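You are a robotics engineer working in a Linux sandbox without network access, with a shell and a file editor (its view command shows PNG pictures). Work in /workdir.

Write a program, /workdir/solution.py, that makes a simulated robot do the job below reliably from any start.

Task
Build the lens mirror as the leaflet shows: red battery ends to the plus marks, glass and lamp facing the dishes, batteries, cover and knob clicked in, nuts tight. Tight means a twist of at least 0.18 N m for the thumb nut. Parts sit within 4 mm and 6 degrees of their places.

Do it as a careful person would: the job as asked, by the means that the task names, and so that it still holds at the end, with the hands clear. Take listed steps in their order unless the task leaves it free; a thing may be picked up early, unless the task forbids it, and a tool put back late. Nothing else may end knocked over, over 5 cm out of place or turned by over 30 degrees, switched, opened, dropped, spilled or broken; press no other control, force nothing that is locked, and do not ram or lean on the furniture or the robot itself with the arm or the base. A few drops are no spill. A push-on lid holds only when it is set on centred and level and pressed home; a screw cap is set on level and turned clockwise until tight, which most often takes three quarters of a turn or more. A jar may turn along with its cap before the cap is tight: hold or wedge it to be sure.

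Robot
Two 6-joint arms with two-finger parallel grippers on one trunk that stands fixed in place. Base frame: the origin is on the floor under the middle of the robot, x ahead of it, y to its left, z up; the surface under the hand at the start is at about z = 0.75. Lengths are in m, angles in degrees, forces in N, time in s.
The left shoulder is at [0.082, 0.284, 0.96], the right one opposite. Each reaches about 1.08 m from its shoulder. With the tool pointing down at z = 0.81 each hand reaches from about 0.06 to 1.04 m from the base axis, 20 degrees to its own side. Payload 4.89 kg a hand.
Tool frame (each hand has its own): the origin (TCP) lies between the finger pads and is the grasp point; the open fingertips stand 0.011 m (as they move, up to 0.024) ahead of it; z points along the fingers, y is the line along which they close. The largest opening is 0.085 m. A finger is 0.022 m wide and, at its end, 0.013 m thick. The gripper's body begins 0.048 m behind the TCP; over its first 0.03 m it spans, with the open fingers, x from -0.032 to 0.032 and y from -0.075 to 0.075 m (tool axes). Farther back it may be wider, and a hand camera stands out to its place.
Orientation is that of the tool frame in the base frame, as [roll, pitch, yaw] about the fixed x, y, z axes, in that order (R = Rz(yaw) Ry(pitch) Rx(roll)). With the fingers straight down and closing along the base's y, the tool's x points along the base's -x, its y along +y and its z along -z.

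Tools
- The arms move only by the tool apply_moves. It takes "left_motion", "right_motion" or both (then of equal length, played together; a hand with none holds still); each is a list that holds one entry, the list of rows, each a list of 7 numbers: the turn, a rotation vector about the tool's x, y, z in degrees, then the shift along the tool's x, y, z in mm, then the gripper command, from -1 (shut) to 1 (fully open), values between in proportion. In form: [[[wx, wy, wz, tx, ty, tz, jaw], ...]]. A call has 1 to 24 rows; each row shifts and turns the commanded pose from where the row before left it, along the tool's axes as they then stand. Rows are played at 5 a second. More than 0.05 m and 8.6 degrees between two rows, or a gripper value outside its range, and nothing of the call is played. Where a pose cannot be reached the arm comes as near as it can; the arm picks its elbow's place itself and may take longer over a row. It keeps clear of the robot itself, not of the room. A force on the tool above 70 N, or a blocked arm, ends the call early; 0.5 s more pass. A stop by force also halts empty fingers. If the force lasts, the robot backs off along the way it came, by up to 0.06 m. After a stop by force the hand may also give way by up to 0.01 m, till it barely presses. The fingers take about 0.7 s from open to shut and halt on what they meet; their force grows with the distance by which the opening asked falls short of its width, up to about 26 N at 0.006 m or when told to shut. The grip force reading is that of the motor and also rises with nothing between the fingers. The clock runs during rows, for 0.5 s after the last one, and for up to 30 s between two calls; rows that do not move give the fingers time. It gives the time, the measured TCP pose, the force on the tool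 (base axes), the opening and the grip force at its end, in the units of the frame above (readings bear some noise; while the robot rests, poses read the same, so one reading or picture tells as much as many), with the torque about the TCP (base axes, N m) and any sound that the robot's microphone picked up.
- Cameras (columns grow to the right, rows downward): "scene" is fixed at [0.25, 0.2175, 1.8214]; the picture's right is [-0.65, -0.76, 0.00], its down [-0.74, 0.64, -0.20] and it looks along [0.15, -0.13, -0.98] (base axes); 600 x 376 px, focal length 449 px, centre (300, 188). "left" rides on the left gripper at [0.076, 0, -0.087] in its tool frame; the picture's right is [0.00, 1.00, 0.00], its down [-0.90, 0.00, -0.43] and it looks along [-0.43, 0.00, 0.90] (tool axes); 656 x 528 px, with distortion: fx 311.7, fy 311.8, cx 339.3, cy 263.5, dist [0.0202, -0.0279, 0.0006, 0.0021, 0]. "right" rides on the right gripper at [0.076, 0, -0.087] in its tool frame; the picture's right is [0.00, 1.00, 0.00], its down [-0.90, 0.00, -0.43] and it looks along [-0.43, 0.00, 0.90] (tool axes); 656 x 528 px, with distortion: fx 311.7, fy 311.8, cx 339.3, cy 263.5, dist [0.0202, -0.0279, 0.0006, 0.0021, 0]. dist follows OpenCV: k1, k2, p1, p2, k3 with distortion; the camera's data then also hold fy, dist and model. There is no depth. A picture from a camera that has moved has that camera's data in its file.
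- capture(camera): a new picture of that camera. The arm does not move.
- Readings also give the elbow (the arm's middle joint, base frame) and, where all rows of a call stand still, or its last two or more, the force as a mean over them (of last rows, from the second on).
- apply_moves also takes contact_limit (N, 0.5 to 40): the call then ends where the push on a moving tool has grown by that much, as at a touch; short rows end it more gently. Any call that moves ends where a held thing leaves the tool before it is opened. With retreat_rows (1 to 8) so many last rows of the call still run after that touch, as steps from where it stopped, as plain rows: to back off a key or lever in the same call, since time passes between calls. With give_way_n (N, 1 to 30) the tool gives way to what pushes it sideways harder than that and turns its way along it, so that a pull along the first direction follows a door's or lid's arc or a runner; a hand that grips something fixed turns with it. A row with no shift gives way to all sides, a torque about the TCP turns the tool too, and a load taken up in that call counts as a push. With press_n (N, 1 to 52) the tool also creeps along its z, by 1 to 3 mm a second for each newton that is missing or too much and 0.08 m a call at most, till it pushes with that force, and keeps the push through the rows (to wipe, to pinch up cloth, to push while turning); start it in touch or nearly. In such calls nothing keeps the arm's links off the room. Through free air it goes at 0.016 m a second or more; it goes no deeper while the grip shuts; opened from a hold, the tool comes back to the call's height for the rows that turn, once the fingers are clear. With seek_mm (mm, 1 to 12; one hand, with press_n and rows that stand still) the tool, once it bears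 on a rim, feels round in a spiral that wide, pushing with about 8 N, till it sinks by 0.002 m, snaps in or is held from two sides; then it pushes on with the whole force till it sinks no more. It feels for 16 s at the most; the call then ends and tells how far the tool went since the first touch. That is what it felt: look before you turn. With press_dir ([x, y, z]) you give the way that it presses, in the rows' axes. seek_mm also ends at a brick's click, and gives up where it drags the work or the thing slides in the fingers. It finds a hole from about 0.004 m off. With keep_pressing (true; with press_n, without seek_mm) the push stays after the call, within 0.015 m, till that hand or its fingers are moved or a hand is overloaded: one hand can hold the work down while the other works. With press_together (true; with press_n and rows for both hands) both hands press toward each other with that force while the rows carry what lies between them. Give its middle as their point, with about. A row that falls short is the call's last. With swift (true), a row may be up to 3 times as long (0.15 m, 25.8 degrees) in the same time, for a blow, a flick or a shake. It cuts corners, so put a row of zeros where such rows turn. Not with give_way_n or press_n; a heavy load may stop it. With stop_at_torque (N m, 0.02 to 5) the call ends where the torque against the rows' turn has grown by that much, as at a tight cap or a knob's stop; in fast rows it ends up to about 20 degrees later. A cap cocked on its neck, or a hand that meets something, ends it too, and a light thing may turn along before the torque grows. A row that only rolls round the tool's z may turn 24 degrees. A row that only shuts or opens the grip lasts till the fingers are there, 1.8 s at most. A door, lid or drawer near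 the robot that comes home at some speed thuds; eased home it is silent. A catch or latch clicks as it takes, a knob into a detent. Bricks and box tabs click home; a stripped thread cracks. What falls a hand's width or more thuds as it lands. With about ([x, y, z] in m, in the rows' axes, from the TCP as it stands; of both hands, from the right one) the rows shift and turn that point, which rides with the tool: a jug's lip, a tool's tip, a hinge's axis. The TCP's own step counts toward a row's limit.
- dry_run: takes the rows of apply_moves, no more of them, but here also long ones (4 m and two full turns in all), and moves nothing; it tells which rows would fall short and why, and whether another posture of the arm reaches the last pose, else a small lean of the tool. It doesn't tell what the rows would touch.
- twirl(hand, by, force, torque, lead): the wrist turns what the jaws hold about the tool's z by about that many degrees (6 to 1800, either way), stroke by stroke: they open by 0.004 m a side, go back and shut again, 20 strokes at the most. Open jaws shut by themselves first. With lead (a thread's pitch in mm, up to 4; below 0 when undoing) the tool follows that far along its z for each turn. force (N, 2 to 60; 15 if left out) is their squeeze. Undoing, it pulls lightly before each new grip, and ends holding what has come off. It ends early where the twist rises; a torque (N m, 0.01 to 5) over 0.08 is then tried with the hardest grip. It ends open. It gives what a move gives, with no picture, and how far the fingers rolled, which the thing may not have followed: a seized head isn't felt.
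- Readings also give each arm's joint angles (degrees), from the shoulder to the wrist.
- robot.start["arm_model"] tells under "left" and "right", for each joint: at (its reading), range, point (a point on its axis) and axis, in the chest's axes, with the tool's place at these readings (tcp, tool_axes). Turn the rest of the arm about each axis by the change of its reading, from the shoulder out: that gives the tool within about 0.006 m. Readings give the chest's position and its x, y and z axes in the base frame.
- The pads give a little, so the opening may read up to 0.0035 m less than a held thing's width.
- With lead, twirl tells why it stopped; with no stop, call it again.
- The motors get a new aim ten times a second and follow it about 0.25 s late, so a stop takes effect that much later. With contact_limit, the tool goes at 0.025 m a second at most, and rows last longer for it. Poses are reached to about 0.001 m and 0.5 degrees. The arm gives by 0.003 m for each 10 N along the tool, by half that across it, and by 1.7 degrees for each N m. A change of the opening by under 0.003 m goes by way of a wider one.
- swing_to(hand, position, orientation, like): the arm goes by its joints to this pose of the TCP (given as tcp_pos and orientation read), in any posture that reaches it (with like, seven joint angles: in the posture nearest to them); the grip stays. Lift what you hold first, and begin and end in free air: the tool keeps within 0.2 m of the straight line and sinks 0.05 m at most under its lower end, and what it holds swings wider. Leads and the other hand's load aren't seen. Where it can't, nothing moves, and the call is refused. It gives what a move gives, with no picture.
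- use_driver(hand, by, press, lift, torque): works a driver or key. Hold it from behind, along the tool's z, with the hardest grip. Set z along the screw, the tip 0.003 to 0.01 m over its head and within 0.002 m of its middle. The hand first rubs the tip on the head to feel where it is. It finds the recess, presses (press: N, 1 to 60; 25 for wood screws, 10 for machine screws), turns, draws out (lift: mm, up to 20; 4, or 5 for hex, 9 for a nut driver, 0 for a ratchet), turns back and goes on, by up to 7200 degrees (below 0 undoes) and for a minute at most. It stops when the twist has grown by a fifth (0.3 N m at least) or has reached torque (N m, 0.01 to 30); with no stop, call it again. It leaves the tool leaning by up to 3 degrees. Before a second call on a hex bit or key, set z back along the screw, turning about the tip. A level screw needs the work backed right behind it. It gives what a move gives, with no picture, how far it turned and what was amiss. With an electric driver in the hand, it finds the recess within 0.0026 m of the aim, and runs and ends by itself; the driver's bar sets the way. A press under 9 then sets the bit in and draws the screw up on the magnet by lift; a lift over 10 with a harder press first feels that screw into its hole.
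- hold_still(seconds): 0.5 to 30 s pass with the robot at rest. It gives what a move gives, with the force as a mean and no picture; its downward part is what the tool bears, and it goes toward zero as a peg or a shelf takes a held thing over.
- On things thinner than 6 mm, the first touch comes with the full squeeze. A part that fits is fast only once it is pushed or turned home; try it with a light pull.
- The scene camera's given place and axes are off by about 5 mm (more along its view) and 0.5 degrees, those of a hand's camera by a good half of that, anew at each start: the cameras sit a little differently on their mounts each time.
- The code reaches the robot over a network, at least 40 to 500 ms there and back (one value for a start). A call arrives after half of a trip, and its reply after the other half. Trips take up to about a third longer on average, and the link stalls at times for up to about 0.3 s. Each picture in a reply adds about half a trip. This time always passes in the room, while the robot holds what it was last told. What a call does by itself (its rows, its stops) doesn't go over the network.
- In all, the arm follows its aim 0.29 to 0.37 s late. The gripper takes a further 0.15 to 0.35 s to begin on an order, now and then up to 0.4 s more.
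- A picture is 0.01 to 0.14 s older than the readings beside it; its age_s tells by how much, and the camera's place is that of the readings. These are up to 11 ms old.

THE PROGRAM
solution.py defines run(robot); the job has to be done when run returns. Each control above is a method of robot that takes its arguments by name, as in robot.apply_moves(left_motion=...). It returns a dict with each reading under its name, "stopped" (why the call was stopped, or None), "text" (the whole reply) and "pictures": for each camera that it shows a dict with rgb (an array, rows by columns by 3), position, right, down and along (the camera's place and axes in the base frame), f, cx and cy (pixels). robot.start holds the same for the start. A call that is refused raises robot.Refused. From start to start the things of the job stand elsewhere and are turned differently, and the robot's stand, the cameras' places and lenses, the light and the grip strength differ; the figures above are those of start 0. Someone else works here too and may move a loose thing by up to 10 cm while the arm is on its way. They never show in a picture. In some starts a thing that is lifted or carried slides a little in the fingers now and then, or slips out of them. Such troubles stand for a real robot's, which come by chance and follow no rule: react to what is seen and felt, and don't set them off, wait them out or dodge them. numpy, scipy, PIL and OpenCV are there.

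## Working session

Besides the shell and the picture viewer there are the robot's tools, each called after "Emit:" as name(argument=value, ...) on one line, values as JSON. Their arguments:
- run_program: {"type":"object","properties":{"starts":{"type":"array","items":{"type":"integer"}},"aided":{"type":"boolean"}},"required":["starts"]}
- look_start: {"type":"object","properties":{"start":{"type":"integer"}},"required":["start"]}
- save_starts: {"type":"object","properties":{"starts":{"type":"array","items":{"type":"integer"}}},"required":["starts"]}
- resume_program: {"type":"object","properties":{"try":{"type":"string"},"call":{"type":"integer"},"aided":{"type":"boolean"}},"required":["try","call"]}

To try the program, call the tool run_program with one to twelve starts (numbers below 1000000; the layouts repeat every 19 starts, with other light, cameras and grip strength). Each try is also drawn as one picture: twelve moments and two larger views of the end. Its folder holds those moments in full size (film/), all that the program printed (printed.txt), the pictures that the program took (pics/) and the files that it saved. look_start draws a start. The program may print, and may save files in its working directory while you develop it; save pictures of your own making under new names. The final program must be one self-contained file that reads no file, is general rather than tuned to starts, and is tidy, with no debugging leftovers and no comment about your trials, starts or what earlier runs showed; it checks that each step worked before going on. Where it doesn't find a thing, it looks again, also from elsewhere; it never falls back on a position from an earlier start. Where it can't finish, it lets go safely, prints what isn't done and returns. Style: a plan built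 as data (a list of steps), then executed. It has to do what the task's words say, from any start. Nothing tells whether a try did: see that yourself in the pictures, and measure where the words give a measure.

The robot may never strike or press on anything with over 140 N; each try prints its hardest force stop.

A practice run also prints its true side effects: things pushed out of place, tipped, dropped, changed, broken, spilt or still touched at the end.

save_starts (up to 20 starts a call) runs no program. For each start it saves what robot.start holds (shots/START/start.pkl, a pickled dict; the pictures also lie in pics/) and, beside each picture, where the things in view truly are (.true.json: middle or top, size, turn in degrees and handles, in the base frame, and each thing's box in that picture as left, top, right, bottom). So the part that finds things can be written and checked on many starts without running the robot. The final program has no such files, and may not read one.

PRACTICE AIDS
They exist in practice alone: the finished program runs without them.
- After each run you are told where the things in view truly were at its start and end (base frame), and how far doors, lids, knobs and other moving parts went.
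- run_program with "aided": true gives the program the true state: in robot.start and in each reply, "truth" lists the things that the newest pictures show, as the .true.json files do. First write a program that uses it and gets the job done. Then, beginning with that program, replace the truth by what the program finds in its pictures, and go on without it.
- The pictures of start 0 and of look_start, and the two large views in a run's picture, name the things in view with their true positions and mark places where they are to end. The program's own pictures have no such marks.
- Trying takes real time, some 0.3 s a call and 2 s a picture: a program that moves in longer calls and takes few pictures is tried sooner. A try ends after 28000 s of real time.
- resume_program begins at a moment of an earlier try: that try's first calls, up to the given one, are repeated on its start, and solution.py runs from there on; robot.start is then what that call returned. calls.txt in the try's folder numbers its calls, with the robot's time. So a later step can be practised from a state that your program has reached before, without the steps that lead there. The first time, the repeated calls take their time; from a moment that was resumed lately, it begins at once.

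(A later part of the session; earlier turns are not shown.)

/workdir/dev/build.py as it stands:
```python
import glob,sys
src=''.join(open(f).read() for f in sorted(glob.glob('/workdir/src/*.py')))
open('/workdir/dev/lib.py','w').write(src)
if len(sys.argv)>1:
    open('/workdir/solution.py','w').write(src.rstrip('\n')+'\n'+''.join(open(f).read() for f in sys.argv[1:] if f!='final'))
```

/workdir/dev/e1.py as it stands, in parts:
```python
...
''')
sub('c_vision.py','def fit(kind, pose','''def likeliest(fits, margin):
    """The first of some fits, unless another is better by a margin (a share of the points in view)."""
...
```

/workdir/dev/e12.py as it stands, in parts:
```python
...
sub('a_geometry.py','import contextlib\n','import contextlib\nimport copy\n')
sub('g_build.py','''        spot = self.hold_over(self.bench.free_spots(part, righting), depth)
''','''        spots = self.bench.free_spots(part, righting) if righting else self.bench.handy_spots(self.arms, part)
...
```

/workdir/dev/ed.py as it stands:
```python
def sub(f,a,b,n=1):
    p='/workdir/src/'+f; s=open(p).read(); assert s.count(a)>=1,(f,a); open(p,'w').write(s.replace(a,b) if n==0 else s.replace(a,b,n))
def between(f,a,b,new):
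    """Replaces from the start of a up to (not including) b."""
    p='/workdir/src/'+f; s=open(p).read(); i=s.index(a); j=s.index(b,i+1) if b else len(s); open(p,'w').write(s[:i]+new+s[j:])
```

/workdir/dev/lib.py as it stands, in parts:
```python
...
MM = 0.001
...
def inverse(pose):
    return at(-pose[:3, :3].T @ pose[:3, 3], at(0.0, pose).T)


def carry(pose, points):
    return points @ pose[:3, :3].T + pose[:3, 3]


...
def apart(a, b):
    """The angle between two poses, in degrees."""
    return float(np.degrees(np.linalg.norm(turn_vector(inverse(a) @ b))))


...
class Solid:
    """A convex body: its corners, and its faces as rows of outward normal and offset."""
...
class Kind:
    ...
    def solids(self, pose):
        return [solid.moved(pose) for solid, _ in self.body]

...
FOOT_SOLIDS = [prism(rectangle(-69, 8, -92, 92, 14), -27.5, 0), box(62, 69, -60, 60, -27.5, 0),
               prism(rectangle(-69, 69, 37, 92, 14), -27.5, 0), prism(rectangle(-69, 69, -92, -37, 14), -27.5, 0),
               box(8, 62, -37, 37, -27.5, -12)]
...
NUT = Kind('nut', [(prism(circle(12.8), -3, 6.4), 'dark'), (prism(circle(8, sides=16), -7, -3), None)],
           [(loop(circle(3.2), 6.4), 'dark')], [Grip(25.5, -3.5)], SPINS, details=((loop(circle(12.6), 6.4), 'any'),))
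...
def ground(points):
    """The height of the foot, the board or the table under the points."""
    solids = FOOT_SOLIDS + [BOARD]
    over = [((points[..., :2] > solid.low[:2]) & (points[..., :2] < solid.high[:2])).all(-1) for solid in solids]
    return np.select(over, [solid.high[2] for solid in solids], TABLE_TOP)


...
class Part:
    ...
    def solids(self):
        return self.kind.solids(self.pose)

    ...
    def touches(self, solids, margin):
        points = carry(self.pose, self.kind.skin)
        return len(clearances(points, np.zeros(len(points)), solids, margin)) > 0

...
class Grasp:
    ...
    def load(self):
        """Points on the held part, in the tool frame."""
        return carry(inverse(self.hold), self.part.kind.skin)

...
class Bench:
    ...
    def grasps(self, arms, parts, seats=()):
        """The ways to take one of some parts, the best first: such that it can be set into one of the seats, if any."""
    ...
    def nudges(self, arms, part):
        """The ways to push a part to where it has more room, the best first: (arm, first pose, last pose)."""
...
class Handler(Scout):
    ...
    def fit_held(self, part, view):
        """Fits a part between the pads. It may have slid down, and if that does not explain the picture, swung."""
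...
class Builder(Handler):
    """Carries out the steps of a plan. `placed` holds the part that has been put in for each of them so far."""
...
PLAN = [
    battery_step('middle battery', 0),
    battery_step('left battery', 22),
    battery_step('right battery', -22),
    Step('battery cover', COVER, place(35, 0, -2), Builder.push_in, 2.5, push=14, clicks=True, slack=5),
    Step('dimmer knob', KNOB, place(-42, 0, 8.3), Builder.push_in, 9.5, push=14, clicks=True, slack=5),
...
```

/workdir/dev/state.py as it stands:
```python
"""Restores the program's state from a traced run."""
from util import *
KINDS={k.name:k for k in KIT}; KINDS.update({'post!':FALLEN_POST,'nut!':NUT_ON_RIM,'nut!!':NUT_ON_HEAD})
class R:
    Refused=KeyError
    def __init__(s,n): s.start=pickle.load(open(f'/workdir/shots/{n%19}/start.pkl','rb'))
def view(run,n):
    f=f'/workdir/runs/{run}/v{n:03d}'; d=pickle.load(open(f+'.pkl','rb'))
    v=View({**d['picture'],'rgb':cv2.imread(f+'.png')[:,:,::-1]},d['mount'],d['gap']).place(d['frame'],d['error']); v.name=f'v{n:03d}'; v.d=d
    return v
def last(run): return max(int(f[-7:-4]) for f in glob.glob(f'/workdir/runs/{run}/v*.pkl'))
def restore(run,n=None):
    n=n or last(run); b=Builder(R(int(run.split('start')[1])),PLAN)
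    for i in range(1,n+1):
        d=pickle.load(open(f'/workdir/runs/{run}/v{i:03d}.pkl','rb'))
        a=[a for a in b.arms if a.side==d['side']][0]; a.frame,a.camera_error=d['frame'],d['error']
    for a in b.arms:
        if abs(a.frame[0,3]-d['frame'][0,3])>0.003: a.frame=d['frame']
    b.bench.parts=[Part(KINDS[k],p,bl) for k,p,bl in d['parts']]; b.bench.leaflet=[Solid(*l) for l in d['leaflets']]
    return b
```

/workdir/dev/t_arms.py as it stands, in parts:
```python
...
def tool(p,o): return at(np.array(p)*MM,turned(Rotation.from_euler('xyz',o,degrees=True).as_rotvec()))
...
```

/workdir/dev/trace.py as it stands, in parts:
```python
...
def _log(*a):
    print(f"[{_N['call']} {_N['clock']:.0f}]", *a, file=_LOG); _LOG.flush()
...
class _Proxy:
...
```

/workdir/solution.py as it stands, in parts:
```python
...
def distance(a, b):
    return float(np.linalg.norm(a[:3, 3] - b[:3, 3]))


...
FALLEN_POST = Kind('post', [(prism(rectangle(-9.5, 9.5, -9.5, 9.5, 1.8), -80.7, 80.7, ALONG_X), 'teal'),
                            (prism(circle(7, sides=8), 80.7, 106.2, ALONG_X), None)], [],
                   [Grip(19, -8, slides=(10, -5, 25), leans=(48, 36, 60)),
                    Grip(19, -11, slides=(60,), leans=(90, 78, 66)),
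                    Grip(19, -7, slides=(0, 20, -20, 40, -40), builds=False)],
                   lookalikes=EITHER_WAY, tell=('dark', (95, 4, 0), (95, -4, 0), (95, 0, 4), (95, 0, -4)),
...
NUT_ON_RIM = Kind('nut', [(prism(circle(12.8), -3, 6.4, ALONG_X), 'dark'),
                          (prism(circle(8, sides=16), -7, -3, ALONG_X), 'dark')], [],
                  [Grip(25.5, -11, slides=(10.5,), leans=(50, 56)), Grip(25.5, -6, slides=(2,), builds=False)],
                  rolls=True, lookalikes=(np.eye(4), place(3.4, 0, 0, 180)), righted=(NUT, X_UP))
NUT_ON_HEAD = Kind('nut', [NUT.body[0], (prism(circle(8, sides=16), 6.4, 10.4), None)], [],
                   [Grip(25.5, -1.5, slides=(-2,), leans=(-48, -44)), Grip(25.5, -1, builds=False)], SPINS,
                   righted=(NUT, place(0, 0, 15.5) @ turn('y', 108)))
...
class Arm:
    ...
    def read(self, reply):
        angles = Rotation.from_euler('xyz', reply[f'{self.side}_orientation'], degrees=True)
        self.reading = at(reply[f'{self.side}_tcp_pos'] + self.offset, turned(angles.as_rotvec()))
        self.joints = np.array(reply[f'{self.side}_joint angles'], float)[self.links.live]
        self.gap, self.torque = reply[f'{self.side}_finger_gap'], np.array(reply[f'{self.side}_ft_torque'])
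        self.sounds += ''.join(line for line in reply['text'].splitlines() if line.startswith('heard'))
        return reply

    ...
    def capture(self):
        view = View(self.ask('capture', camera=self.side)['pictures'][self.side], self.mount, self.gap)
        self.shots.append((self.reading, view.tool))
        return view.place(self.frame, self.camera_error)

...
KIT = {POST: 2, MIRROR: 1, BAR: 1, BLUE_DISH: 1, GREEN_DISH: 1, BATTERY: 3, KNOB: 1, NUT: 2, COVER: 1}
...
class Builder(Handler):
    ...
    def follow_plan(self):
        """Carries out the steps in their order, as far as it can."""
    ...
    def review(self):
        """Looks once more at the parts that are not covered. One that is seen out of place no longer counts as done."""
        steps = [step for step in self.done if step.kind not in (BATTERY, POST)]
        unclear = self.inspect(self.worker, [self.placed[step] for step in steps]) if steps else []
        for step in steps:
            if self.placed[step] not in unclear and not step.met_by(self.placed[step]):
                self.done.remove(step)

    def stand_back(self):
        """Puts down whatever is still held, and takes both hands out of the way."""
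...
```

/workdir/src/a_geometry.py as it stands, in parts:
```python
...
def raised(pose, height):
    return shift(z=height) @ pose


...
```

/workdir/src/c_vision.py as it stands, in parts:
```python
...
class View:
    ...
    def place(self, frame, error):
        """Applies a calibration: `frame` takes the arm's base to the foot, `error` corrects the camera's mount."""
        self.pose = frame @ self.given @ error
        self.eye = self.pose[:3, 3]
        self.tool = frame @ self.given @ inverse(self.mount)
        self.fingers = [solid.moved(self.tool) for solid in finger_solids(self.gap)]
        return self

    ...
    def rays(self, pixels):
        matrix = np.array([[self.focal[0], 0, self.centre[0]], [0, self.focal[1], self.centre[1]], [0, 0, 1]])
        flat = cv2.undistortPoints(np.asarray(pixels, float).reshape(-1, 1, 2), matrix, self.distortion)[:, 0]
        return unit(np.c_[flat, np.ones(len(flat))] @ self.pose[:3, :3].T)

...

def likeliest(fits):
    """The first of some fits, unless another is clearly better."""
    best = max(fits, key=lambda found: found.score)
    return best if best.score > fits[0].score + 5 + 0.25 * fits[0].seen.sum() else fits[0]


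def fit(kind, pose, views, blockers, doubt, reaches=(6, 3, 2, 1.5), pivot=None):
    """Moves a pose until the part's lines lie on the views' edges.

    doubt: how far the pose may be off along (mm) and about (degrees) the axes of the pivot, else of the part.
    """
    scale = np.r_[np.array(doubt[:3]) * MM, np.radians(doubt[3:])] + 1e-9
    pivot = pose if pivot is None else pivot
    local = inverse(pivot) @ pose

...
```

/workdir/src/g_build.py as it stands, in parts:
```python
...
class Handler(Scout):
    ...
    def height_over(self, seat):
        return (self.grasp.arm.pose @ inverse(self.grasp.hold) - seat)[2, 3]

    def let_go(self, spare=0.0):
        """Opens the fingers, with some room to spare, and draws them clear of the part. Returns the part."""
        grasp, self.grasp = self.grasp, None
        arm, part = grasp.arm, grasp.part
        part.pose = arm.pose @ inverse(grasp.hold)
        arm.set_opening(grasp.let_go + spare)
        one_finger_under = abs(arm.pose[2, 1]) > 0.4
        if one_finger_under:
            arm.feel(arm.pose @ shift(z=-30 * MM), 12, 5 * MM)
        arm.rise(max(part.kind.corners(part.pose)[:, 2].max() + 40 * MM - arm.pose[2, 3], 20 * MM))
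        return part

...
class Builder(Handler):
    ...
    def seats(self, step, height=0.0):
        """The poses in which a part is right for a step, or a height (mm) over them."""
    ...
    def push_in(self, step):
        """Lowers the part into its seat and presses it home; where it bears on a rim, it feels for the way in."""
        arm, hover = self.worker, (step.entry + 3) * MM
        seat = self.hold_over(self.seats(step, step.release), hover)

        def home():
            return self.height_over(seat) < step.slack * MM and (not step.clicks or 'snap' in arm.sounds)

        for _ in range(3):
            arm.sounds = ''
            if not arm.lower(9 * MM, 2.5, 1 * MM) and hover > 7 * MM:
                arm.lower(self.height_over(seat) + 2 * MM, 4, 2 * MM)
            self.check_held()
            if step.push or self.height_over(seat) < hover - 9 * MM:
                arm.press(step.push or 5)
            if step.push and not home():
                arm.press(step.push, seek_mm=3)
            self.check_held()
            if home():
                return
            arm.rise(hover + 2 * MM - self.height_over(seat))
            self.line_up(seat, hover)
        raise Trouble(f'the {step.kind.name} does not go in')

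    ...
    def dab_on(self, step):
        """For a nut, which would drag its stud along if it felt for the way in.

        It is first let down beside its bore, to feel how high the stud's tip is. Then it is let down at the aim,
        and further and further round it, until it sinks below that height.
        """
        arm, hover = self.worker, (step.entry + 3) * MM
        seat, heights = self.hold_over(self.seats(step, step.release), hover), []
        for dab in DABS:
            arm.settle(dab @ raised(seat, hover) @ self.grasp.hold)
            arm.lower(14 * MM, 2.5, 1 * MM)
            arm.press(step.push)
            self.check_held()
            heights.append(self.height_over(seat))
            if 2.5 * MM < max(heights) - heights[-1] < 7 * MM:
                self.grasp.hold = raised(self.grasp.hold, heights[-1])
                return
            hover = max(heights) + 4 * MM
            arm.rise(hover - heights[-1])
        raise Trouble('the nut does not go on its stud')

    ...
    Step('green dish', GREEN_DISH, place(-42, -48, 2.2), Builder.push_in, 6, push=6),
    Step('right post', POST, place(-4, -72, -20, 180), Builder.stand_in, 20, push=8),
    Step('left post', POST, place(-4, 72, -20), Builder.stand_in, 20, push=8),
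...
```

View /workdir/tmp/a.png

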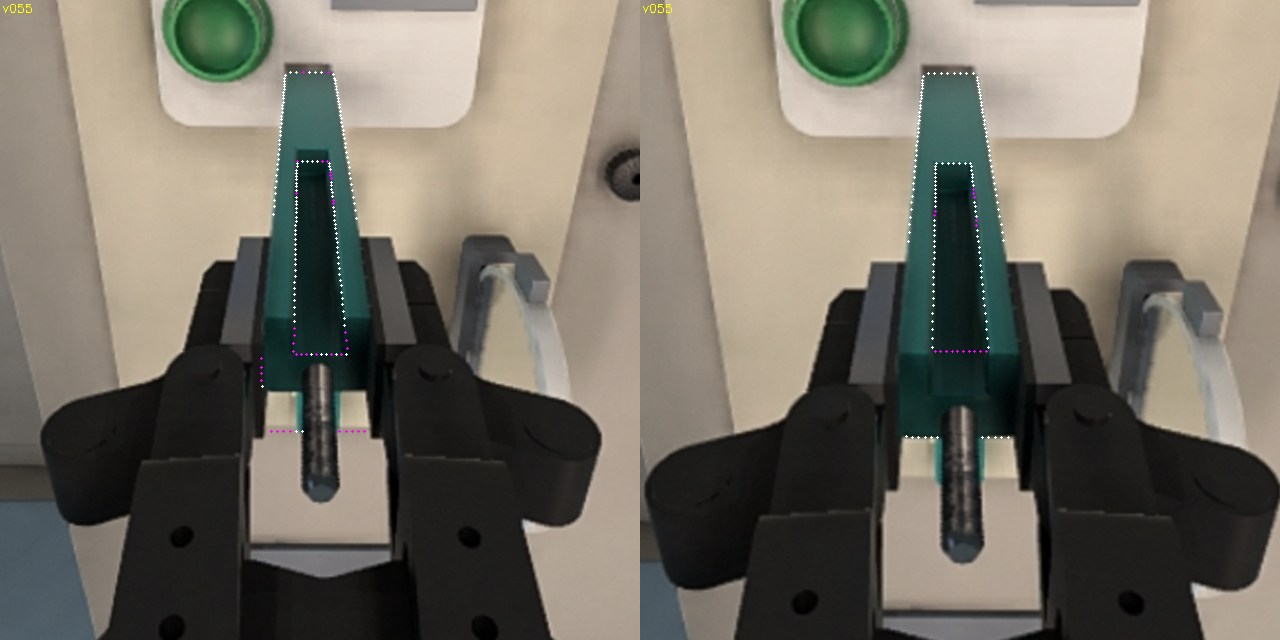

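```bash
cd /workdir/dev; cat > t_margin.py <<'EOF'
from state import *
import re
b=Builder(R(0),PLAN); old=b.refit; fits=[]
b.refit=lambda *a,**k:(fits.append(old(*a,**k)),fits[-1])[1]
rows=[]
for r in sorted(glob.glob('/workdir/runs/01[4578]_start*'))[int(sys.argv[1])::2]:
    run=r.split('/')[-1]
    for f in sorted(glob.glob(r+'/v*.pkl')):
        d=pickle.load(open(f,'rb'))
        if not d['held']: continue
        n=int(f[-7:-4]); v=view(run,n)
        try: b.bench.parts=[Part(KINDS[k],p,bl) for k,p,bl in d['parts']]
        except KeyError: continue
        b.bench.leaflet=[Solid(*l) for l in d['leaflets']]
        part=b.bench.parts[d['held'][0]]; part.pose=v.tool@inverse(d['held'][1]); fits.clear()
        b.fit_held(part,v)
        best=max(fits,key=lambda g:g.score); f0=fits[0]
        dif=np.linalg.norm(carry(best.pose,part.kind.skin)-carry(f0.pose,part.kind.skin),axis=1).max()*1e3
        rows.append(dict(run=run,n=n,kind=d['parts'][d['held'][0]][0],seen0=int(f0.seen.sum()),m0=int(f0.matched.sum()),seen1=int(best.seen.sum()),m1=int(best.matched.sum()),dif=dif,move=(best.pose-f0.pose)[:3,3]*1e3,ang=apart(best.pose,f0.pose)))
pickle.dump(rows,open(f'../tmp/margin{sys.argv[1]}.pkl','wb'))
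EOF
(timeout 560 python t_margin.py 0 & timeout 560 python t_margin.py 1; wait); python - <<'EOF'
import pickle,numpy as np,collections
R=sum((pickle.load(open(f'/workdir/tmp/margin{i}.pkl','rb')) for i in (0,1)),[])
print(len(R),collections.Counter(r['kind'] for r in R))
for r in sorted(R,key=lambda r:(r['kind'],r['run'],r['n'])):
    g=(2*r['m1']-r['seen1'])-(2*r['m0']-r['seen0'])
    if r['dif']>2 and g>6+0.05*r['seen0']:
        print(r['kind'][:7].ljust(7),r['run'].replace('_start','/'),r['n'],f"{r['m0']}/{r['seen0']} {r['m1']}/{r['seen1']} gain {g} ({g/max(r['seen0'],1):.2f}) ratio {(r['seen1']-r['m1'])/max(r['seen0']-r['m0'],1):.2f}",np.round(r['move'],1),round(r['ang'],1),'TAKEN' if g>5+.25*r['seen0'] else '')
EOF
```

```text
1370 Counter({'nut!!': 227, 'battery': 209, 'nut!': 196, 'post': 161, 'nut': 145, 'lamp bar': 73, 'mirror': 70, 'knob': 65, 'cover': 64, 'blue dish': 64, 'green dish': 64, 'post!': 32})
battery 014/7 19 66/71 74/75 gain 12 (0.17) ratio 0.20 [ 1.  -0.   1.4] 1.0 
battery 014/7 30 64/74 75/76 gain 20 (0.27) ratio 0.10 [0.4 0.  1.4] 3.2 
battery 017/20 30 37/48 46/51 gain 15 (0.31) ratio 0.45 [-1.5  0.  -3.5] 3.4 
battery 017/20 31 34/50 47/52 gain 24 (0.48) ratio 0.31 [-1.3 -0.1 -2.9] 2.8 TAKEN
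battery 017/26 33 63/73 72/74 gain 17 (0.23) ratio 0.20 [0.1 0.  0.6] 4.3 
battery 018/39 33 40/50 50/52 gain 18 (0.36) ratio 0.20 [-2.   0.1 -4.6] 4.1 TAKEN
cover   014/0 39 40/93 75/92 gain 71 (0.76) ratio 0.32 [-0.1  0.1 -5. ] 2.8 TAKEN
cover   014/7 35 55/120 98/118 gain 88 (0.73) ratio 0.31 [-2.  -0.3 -4.1] 1.7 TAKEN
green d 014/16 62 79/177 132/173 gain 110 (0.62) ratio 0.42 [-0.9 -1.6 -2.8] 1.6 TAKEN
knob    014/8 40 21/41 46/46 gain 45 (1.10) ratio 0.00 [ 2.4  0.1 -2.6] 18.1 TAKEN
knob    017/25 44 24/47 44/46 gain 41 (0.87) ratio 0.09 [ 0.7  0.7 -1.4] 8.1 TAKEN
knob    017/27 40 26/42 36/42 gain 20 (0.48) ratio 0.38 [ 0.8 -0.1 -1.3] 4.4 TAKEN
knob    017/29 49 38/46 44/44 gain 14 (0.30) ratio 0.00 [ 0.3 -0.9 -1.5] 1.6 
knob    018/39 54 27/46 49/49 gain 41 (0.89) ratio 0.00 [ 1.4  1.4 -0.6] 20.2 TAKEN
lamp ba 015/9 110 116/177 160/166 gain 99 (0.56) ratio 0.10 [-0.7 -0.4  3. ] 2.8 TAKEN
lamp ba 015/9 111 104/172 155/160 gain 114 (0.66) ratio 0.07 [-0.  -0.5  3.4] 3.3 TAKEN
lamp ba 015/9 112 116/168 153/158 gain 84 (0.50) ratio 0.10 [-0.8 -0.4  2.6] 2.6 TAKEN
lamp ba 017/26 100 122/190 167/199 gain 81 (0.43) ratio 0.47 [-0.3  0.1 -2.8] 1.6 TAKEN
lamp ba 018/42 98 126/191 158/189 gain 66 (0.35) ratio 0.48 [-0.  -0.  -1.1] 0.8 TAKEN
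mirror  014/0 90 111/157 126/159 gain 28 (0.18) ratio 0.72 [ 0.  -1.2 -1.4] 3.8 
mirror  014/1 80 113/158 123/163 gain 15 (0.09) ratio 0.89 [-0.  -2.6 -1.1] 7.4 
mirror  014/16 87 113/158 125/158 gain 24 (0.15) ratio 0.73 [-0.  -1.1 -1.1] 3.3 
mirror  014/16 88 116/156 124/154 gain 18 (0.12) ratio 0.75 [ 0.  -0.3 -1.7] 1.4 
mirror  015/9 163 115/158 144/161 gain 55 (0.35) ratio 0.40 [-0.3  0.2  2.4] 0.5 TAKEN
mirror  017/21 65 119/155 132/159 gain 22 (0.14) ratio 0.75 [ 0.1 -2.5 -0.9] 7.0 
mirror  017/21 66 120/155 129/157 gain 16 (0.10) ratio 0.80 [-0.1 -1.3  0.9] 3.5 
mirror  017/22 65 111/158 125/160 gain 26 (0.16) ratio 0.74 [ 0.  -0.6  0.3] 4.7 
mirror  017/22 66 114/156 126/160 gain 20 (0.13) ratio 0.81 [-0.  -1.1 -0.1] 3.5 
mirror  018/34 65 62/159 115/140 gain 125 (0.79) ratio 0.26 [ -0.3   0.7 -19.1] 1.5 TAKEN
mirror  018/36 64 105/142 119/144 gain 26 (0.18) ratio 0.68 [-0.1 -4.5 -2.9] 11.5 
mirror  018/38 66 124/161 132/162 gain 15 (0.09) ratio 0.81 [ 0.  -0.4  0.3] 1.4 
mirror  018/39 80 87/155 118/150 gain 67 (0.43) ratio 0.47 [-0.3 -0.7 -4.8] 6.2 TAKEN
nut     018/35 81 82/147 110/138 gain 65 (0.44) ratio 0.43 [-0.1 -0.1  0.5] 14.8 TAKEN
nut     018/42 113 93/123 108/125 gain 28 (0.23) ratio 0.57 [1.  1.  1.7] 1.2 
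nut!!   015/10 25 46/58 57/58 gain 22 (0.38) ratio 0.08 [ 0.8  0.  -0.7] 4.6 TAKEN
nut!!   015/4 73 2/41 47/52 gain 79 (1.93) ratio 0.13 [-0.1 -1.2  5. ] 0.6 TAKEN
nut!!   015/6 24 41/54 54/54 gain 26 (0.48) ratio 0.00 [ 1.   0.  -0.9] 5.2 TAKEN
post    014/0 79 148/184 153/175 gain 19 (0.10) ratio 0.61 [ 0.1 -0.6 -2.5] 0.6 
post    014/0 80 149/185 157/176 gain 25 (0.14) ratio 0.53 [ 0.  -0.8 -3. ] 0.3 
post    014/1 70 146/177 154/175 gain 18 (0.10) ratio 0.68 [ 0.  -0.7 -2.7] 0.1 
post    017/26 72 41/194 104/120 gain 200 (1.03) ratio 0.10 [ -0.   32.7 -15.7] 12.5 TAKEN
post    017/26 73 39/194 105/125 gain 201 (1.04) ratio 0.13 [ -0.3  32.5 -14.9] 12.5 TAKEN
post    017/26 74 31/154 62/88 gain 128 (0.83) ratio 0.21 [-0.1 32.4 -9.8] 13.4 TAKEN
post    018/35 57 157/191 165/189 gain 18 (0.09) ratio 0.71 [ 0.1 -1.6  1.2] 1.1 
post    018/42 55 145/185 155/172 gain 33 (0.18) ratio 0.42 [ 0.  -1.8 -8.7] 1.0 
post    018/42 56 150/186 157/172 gain 28 (0.15) ratio 0.42 [ 0.2 -2.2 -9.2] 1.0 
post    018/42 60 158/191 165/179 gain 26 (0.14) ratio 0.42 [ 0.1 -2.2 -7.5] 1.2 
post    018/42 61 152/192 153/169 gain 25 (0.13) ratio 0.40 [ 0.1 -1.2 -8.2] 0.5 
post    018/42 62 140/193 148/181 gain 28 (0.15) ratio 0.62 [ 0.3 -2.6 -8.2] 1.1 
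post    018/42 63 147/193 156/190 gain 21 (0.11) ratio 0.74 [ 0.1 -0.2 -2.1] 0.6 
post!   014/0 63 37/68 65/71 gain 53 (0.78) ratio 0.19 [ 0.3 -2.1 -5.1] 4.3 TAKEN
post!   014/1 64 29/68 57/73 gain 51 (0.75) ratio 0.41 [ 0.2 -2.5 -5.9] 5.0 TAKEN
post!   014/11 64 40/60 53/61 gain 25 (0.42) ratio 0.40 [-0.   0.8 -2.7] 3.2 TAKEN
post!   014/11 65 54/61 60/62 gain 11 (0.18) ratio 0.29 [-0.1  1.9  0. ] 1.7 
post!   014/15 228 65/90 85/91 gain 39 (0.43) ratio 0.24 [ 0.2 -2.2 -2.2] 0.5 TAKEN
post!   014/15 233 79/106 91/98 gain 32 (0.30) ratio 0.26 [ 0.3 -0.2 -3. ] 1.7 TAKEN
post!   014/15 238 40/87 67/94 gain 47 (0.54) ratio 0.57 [-0.3  4.4 -9.7] 6.0 TAKEN
post!   014/16 71 24/70 59/72 gain 68 (0.97) ratio 0.28 [ 0.1 -2.3 -5.7] 4.5 TAKEN
post!   014/3 59 34/61 56/60 gain 45 (0.74) ratio 0.15 [-0.3  0.6 -3.9] 5.0 TAKEN
post!   014/8 59 40/81 71/82 gain 61 (0.75) ratio 0.27 [-0.3 -4.  -6.7] 4.5 TAKEN
post!   014/8 79 74/92 88/91 gain 29 (0.32) ratio 0.17 [ 0.1  0.1 -2. ] 1.2 TAKEN
post!   014/8 84 31/64 57/68 gain 48 (0.75) ratio 0.33 [-0.1  2.4 -9.2] 6.0 TAKEN
post!   017/26 79 53/63 62/62 gain 19 (0.30) ratio 0.00 [-0.1  1.7  1.8] 1.1 
post!   018/42 70 74/116 103/105 gain 69 (0.59) ratio 0.05 [0.2 0.3 3.4] 1.5 TAKEN
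post!   018/42 75 41/66 63/66 gain 44 (0.67) ratio 0.12 [ 0.1 -0.8  2.9] 4.1 TAKEN
```

```bash
cd /workdir/dev; python - <<'EOF'
from ed import *
between('c_vision.py',"def likeliest(fits):","def fit(",'''def likeliest(fits):
    """The first of some fits, unless another leaves clearly less of the part's lines unexplained."""
    first, best = fits[0], max(fits, key=lambda found: found.score)
    return best if best.score > first.score + 10 and 1 - best.share < 0.6 * (1 - first.share) else first


''')
sub('g_build.py',"""    def let_go(self, spare=0.0):""",'''    def count_as_in(self, seat):
        """Corrects the height at which the part is thought to be held, once it is felt to rest in a seat."""
        self.grasp.hold = raised(self.grasp.hold, self.height_over(seat))

    def let_go(self, spare=0.0):''')
sub('g_build.py',"""            if home():
                return
""","""            if home():
                return self.count_as_in(seat)
""")
sub('g_build.py',"""                self.grasp.hold = raised(self.grasp.hold, heights[-1])
                return
""","""                return self.count_as_in(seat)
""")
sub('g_build.py',"Builder.stand_in, 20, push=8)","Builder.stand_in, 20, push=8, slack=12)",0)
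EOF
python build.py trace.py; awk 'length>120{print FILENAME": "FNR}' ../src/*.py; cat ../src/a_geometry.py | sed -n 1,75p; grep -n "resume\|_STATE\|pickle" *.py | grep -v "pickle.load(open(f" | head -20; grep -n "" ../runs/018_start33/calls.txt | sed -n '584,586p;616,619p'
```

```text
"""Builds the lens mirror of the leaflet with a two-armed robot.

The hand cameras are calibrated on the mirror's foot, every part is found by fitting its model to the edges in
several pictures, and the steps of PLAN are then carried out and checked one after the other.
"""
import contextlib
import copy
import functools
import heapq
import itertools
from dataclasses import dataclass, field
from typing import Callable

import cv2
import numpy as np
from scipy import ndimage
from scipy.optimize import least_squares
from scipy.spatial.transform import Rotation

MM = 0.001
UP = np.array([0.0, 0.0, 1.0])


# ---------------------------------------------------------------------------------------------------------------
# Poses (4 x 4 matrices) and convex solids
# ---------------------------------------------------------------------------------------------------------------

def shift(x=0.0, y=0.0, z=0.0):
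    pose = np.eye(4)
    pose[:3, 3] = x, y, z
    return pose


def turned(vector):
    """The turn by a rotation vector, in radians."""
    pose = np.eye(4)
    pose[:3, :3] = cv2.Rodrigues(np.asarray(vector, float))[0]
    return pose


def turn(axis, degrees):
    return turned(np.radians(degrees) * np.eye(3)['xyz'.index(axis)])


def turn_vector(pose):
    return Rotation.from_matrix(pose[:3, :3]).as_rotvec()


def at(position, pose):
    """The orientation of a pose, put at another position."""
    pose = pose.copy()
    pose[:3, 3] = position
    return pose


def with_axes(position, axes):
    """The pose at a position whose x, y and z axes are, as nearly as can be, the given ones."""
    return at(position, turned(Rotation.from_matrix(np.transpose(axes)).as_rotvec()))


def inverse(pose):
    return at(-pose[:3, :3].T @ pose[:3, 3], at(0.0, pose).T)


def carry(pose, points):
    return points @ pose[:3, :3].T + pose[:3, 3]


def unit(vectors):
    return vectors / (np.linalg.norm(vectors, axis=-1, keepdims=True) + 1e-12)


def angle_between(a, b):
    return float(np.degrees(np.arccos(np.clip(unit(a) @ unit(b), -1.0, 1.0))))

audit.py:1:import sys,re,glob,pickle,cv2,numpy as np
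exp6.py:4:    import pickle
exp6.py:19:    pickle.dump(out, open('hand.pkl', 'wb'))
explib.py:1:import numpy as np, cv2, pickle, json
explib.py:45:        pickle.dump(r,open(f'{tag}.pkl','wb'))
explib2.py:1:import numpy as np, cv2, pickle, json
explib2.py:72:        pickle.dump(dict(r,last=s.r),open(f'{tag}.pkl','wb'))
sets.py:10:    pickle.dump(cal,open(fn,'wb'))
sheet.py:1:import pickle, numpy as np, cv2, json
t_cal.py:11:pickle.dump(out,open('/workdir/tmp/cal.pkl','wb'))
t_hand.py:2:D=pickle.load(open('/workdir/runs/009_start0/hand.pkl','rb')); ims=[]
t_margin.py:20:pickle.dump(rows,open(f'../tmp/margin{sys.argv[1]}.pkl','wb'))
trace.py:4:import pickle as _pk, time as _time, traceback as _tb
util.py:1:import pickle,glob,os,time,sys
vis0.py:1:import numpy as np, cv2, pickle
584:584 1166.6 s capture
585:585 1172.9 s apply_moves
586:586 1173.3 s dry_run
616:616 1232.6 s apply_moves
617:617 1235.0 s apply_moves
618:618 1237.1 s apply_moves
619:619 1238.7 s apply_moves
```

```bash
cd /workdir/dev; cat > resume.py <<'EOF'
"""python resume.py RUN PIC STEPINDEX [extra code file]: solution.py goes on from the state saved with that picture."""
from state import *
import base64,subprocess
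run,n,k=sys.argv[1],int(sys.argv[2]),int(sys.argv[3])
A={}
for i in range(1,n+1):
    d=pickle.load(open(f'/workdir/runs/{run}/v{i:03d}.pkl','rb')); A[d['side']]=(d['frame'],d['error'],d['mount'])
s=R(int(run.split('start')[1])).start
base={k:v for k,v in s.items() if k!='pictures'}; base['pictures']={c:{k:v for k,v in p.items() if k!='rgb'} for c,p in s['pictures'].items()}
S=dict(arms=A,parts=d['parts'],leaflets=d['leaflets'],k=k,base=base,side=d['side'])
open('../tmp/tail.py','w').write(f'''
import base64
_S = _pk.loads(base64.b64decode({base64.b64encode(pickle.dumps(S))!r}))
def run(robot):
    robot = _Proxy(robot); now = robot.start; robot.start = dict(_S['base'], **{{k: v for k, v in now.items() if k in ('arm_model', 'chest position', 'chest axes')}})
    b = Builder(robot, PLAN[_S['k']:])
    K = {{k.name: k for k in KIT}}; K.update({{'post!': FALLEN_POST, 'nut!': NUT_ON_RIM, 'nut!!': NUT_ON_HEAD}})
    b.bench.parts = [Part(K[k], p, bl) for k, p, bl in _S['parts']]; b.bench.leaflet = [Solid(*l) for l in _S['leaflets']]
    now = robot.r.hold_still(seconds=0.5)
    for a in b.arms:
        a.frame, a.camera_error, a.mount = _S['arms'][a.side]; a.read(now); a.opening = a.gap
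        v = a.capture(); a.offset = (v.tool - a.pose)[:3, 3]; a.read(now)
        if a.side == _S['side']: b.worker = a
    for step in PLAN:
        for p in b.bench.parts:
            if p.built and p.kind is step.kind and distance(p.pose, step.seat) < 0.01: b.placed[step] = p
    b.done = PLAN[:_S['k']]
    try:
        b.follow_plan(); b.review()
    except Trouble as t: print(t)
    except BaseException: _log(_tb.format_exc()); raise
    b.stand_back(); print('not done', [s.name for s in PLAN if s not in b.done])
''')
subprocess.run(['python','build.py','trace.py','../tmp/tail.py'])
EOF
python resume.py 018_start33 84 11; python -c "import ast;ast.parse(open('/workdir/solution.py').read())"
```

```text
(no output)
```

Emit:
resume_program(try="018_start33", call=621)

```text
start 33: the program ran to its end; ended at 2169 s after 455 calls; force stops 0; side effects: lm glass on the floor; picture: runs/019_start33/film.png
truly, at the start (base frame, m): grooved post middle [0.618, 0.134, 0.853], turned -90.0 degrees; lens dish middle [0.404, -0.461, 0.758], turned 152.0 degrees; grooved post middle [0.618, 0.064, 0.853], turned -90.0 degrees; lens dish middle [0.526, -0.323, 0.764], turned 57.0 degrees; round mirror middle [0.618, -0.333, 0.819], turned -90.0 degrees; lamp bar middle [0.711, -0.299, 0.757], turned -89.0 degrees; battery middle [0.401, 0.067, 0.762], turned 98.0 degrees; battery middle [0.495, 0.117, 0.763], turned 154.0 degrees; battery middle [0.649, 0.099, 0.763], turned 3.0 degrees; thumb nut middle [0.677, -0.106, 0.757], turned -95.0 degrees; thumb nut middle [0.526, 0.223, 0.757], turned -77.0 degrees; battery cover middle [0.743, 0.113, 0.758], turned 89.0 degrees; dimmer knob middle [0.668, -0.326, 0.761], turned -132.0 degrees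; mirror foot middle [0.523, -0.121, 0.775], turned -90.0 degrees; mirror board middle [0.533, -0.121, 0.766], turned -90.0 degrees; washed cap middle [0.461, -0.585, 0.767], turned -90.0 degrees
truly, at the end (base frame, m): grooved post middle [0.355, -0.192, 0.761], turned 91.0 degrees; lens dish middle [0.481, -0.074, 0.786], turned -146.0 degrees; grooved post middle [0.241, 0.006, 0.055], turned -158.0 degrees; lens dish middle [0.527, -0.322, 0.764], turned 57.0 degrees; round mirror middle [0.382, -0.441, 0.006], turned -27.0 degrees; lamp bar middle [0.711, -0.299, 0.757], turned -89.0 degrees; battery middle [0.507, 0.111, 0.763], turned 159.0 degrees; battery middle [0.539, 0.14, 0.763], turned 10.0 degrees; thumb nut middle [0.483, -0.321, 0.763], turned -102.0 degrees; thumb nut middle [0.526, 0.223, 0.757], turned -77.0 degrees; battery cover middle [0.558, -0.121, 0.79], turned 90.0 degrees; dimmer knob middle [0.481, -0.121, 0.792], turned -136.0 degrees; bottle brush middle [0.528, -0.645, 0.812], turned -90.0 degrees; washed cap middle [0.461, -0.585, 0.767], turned -90.0 degrees; washed cap middle [0.461, -0.645, 0.767], turned -90.0 degrees; short peg middle [0.568, -0.6, 0.78], turned -90.0 degrees
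truly, parts that move: brown mailer right front ear turns from 90 (shut) to 0 (open) degrees: -0 at the start, -0 to -0 on the way, -0 at the end; brown mailer right outer wall turns from 90 (shut) to 0 (open) degrees: -0 at the start, -0 to -0 on the way, -0 at the end; brown mailer right wall top turns from 90 (shut) to 0 (open) degrees: -0 at the start, -0 to -0 on the way, -0 at the end; brown mailer right inner wall turns from 90 (shut) to 0 (open) degrees: -0 at the start, -0 to -0 on the way, -0 at the end
  right nut: the nut is not to be seen in its seat
  right nut: the nut does not go on its stud
  right nut: the nut is no longer where it was
  right nut: the nut is no longer where it was
  right nut: the fingers met something on their way to the nut
  right nut: the fingers met something on their way to the nut
  right nut: the nut does not go on its stud
not done ['right nut', 'left nut']
```

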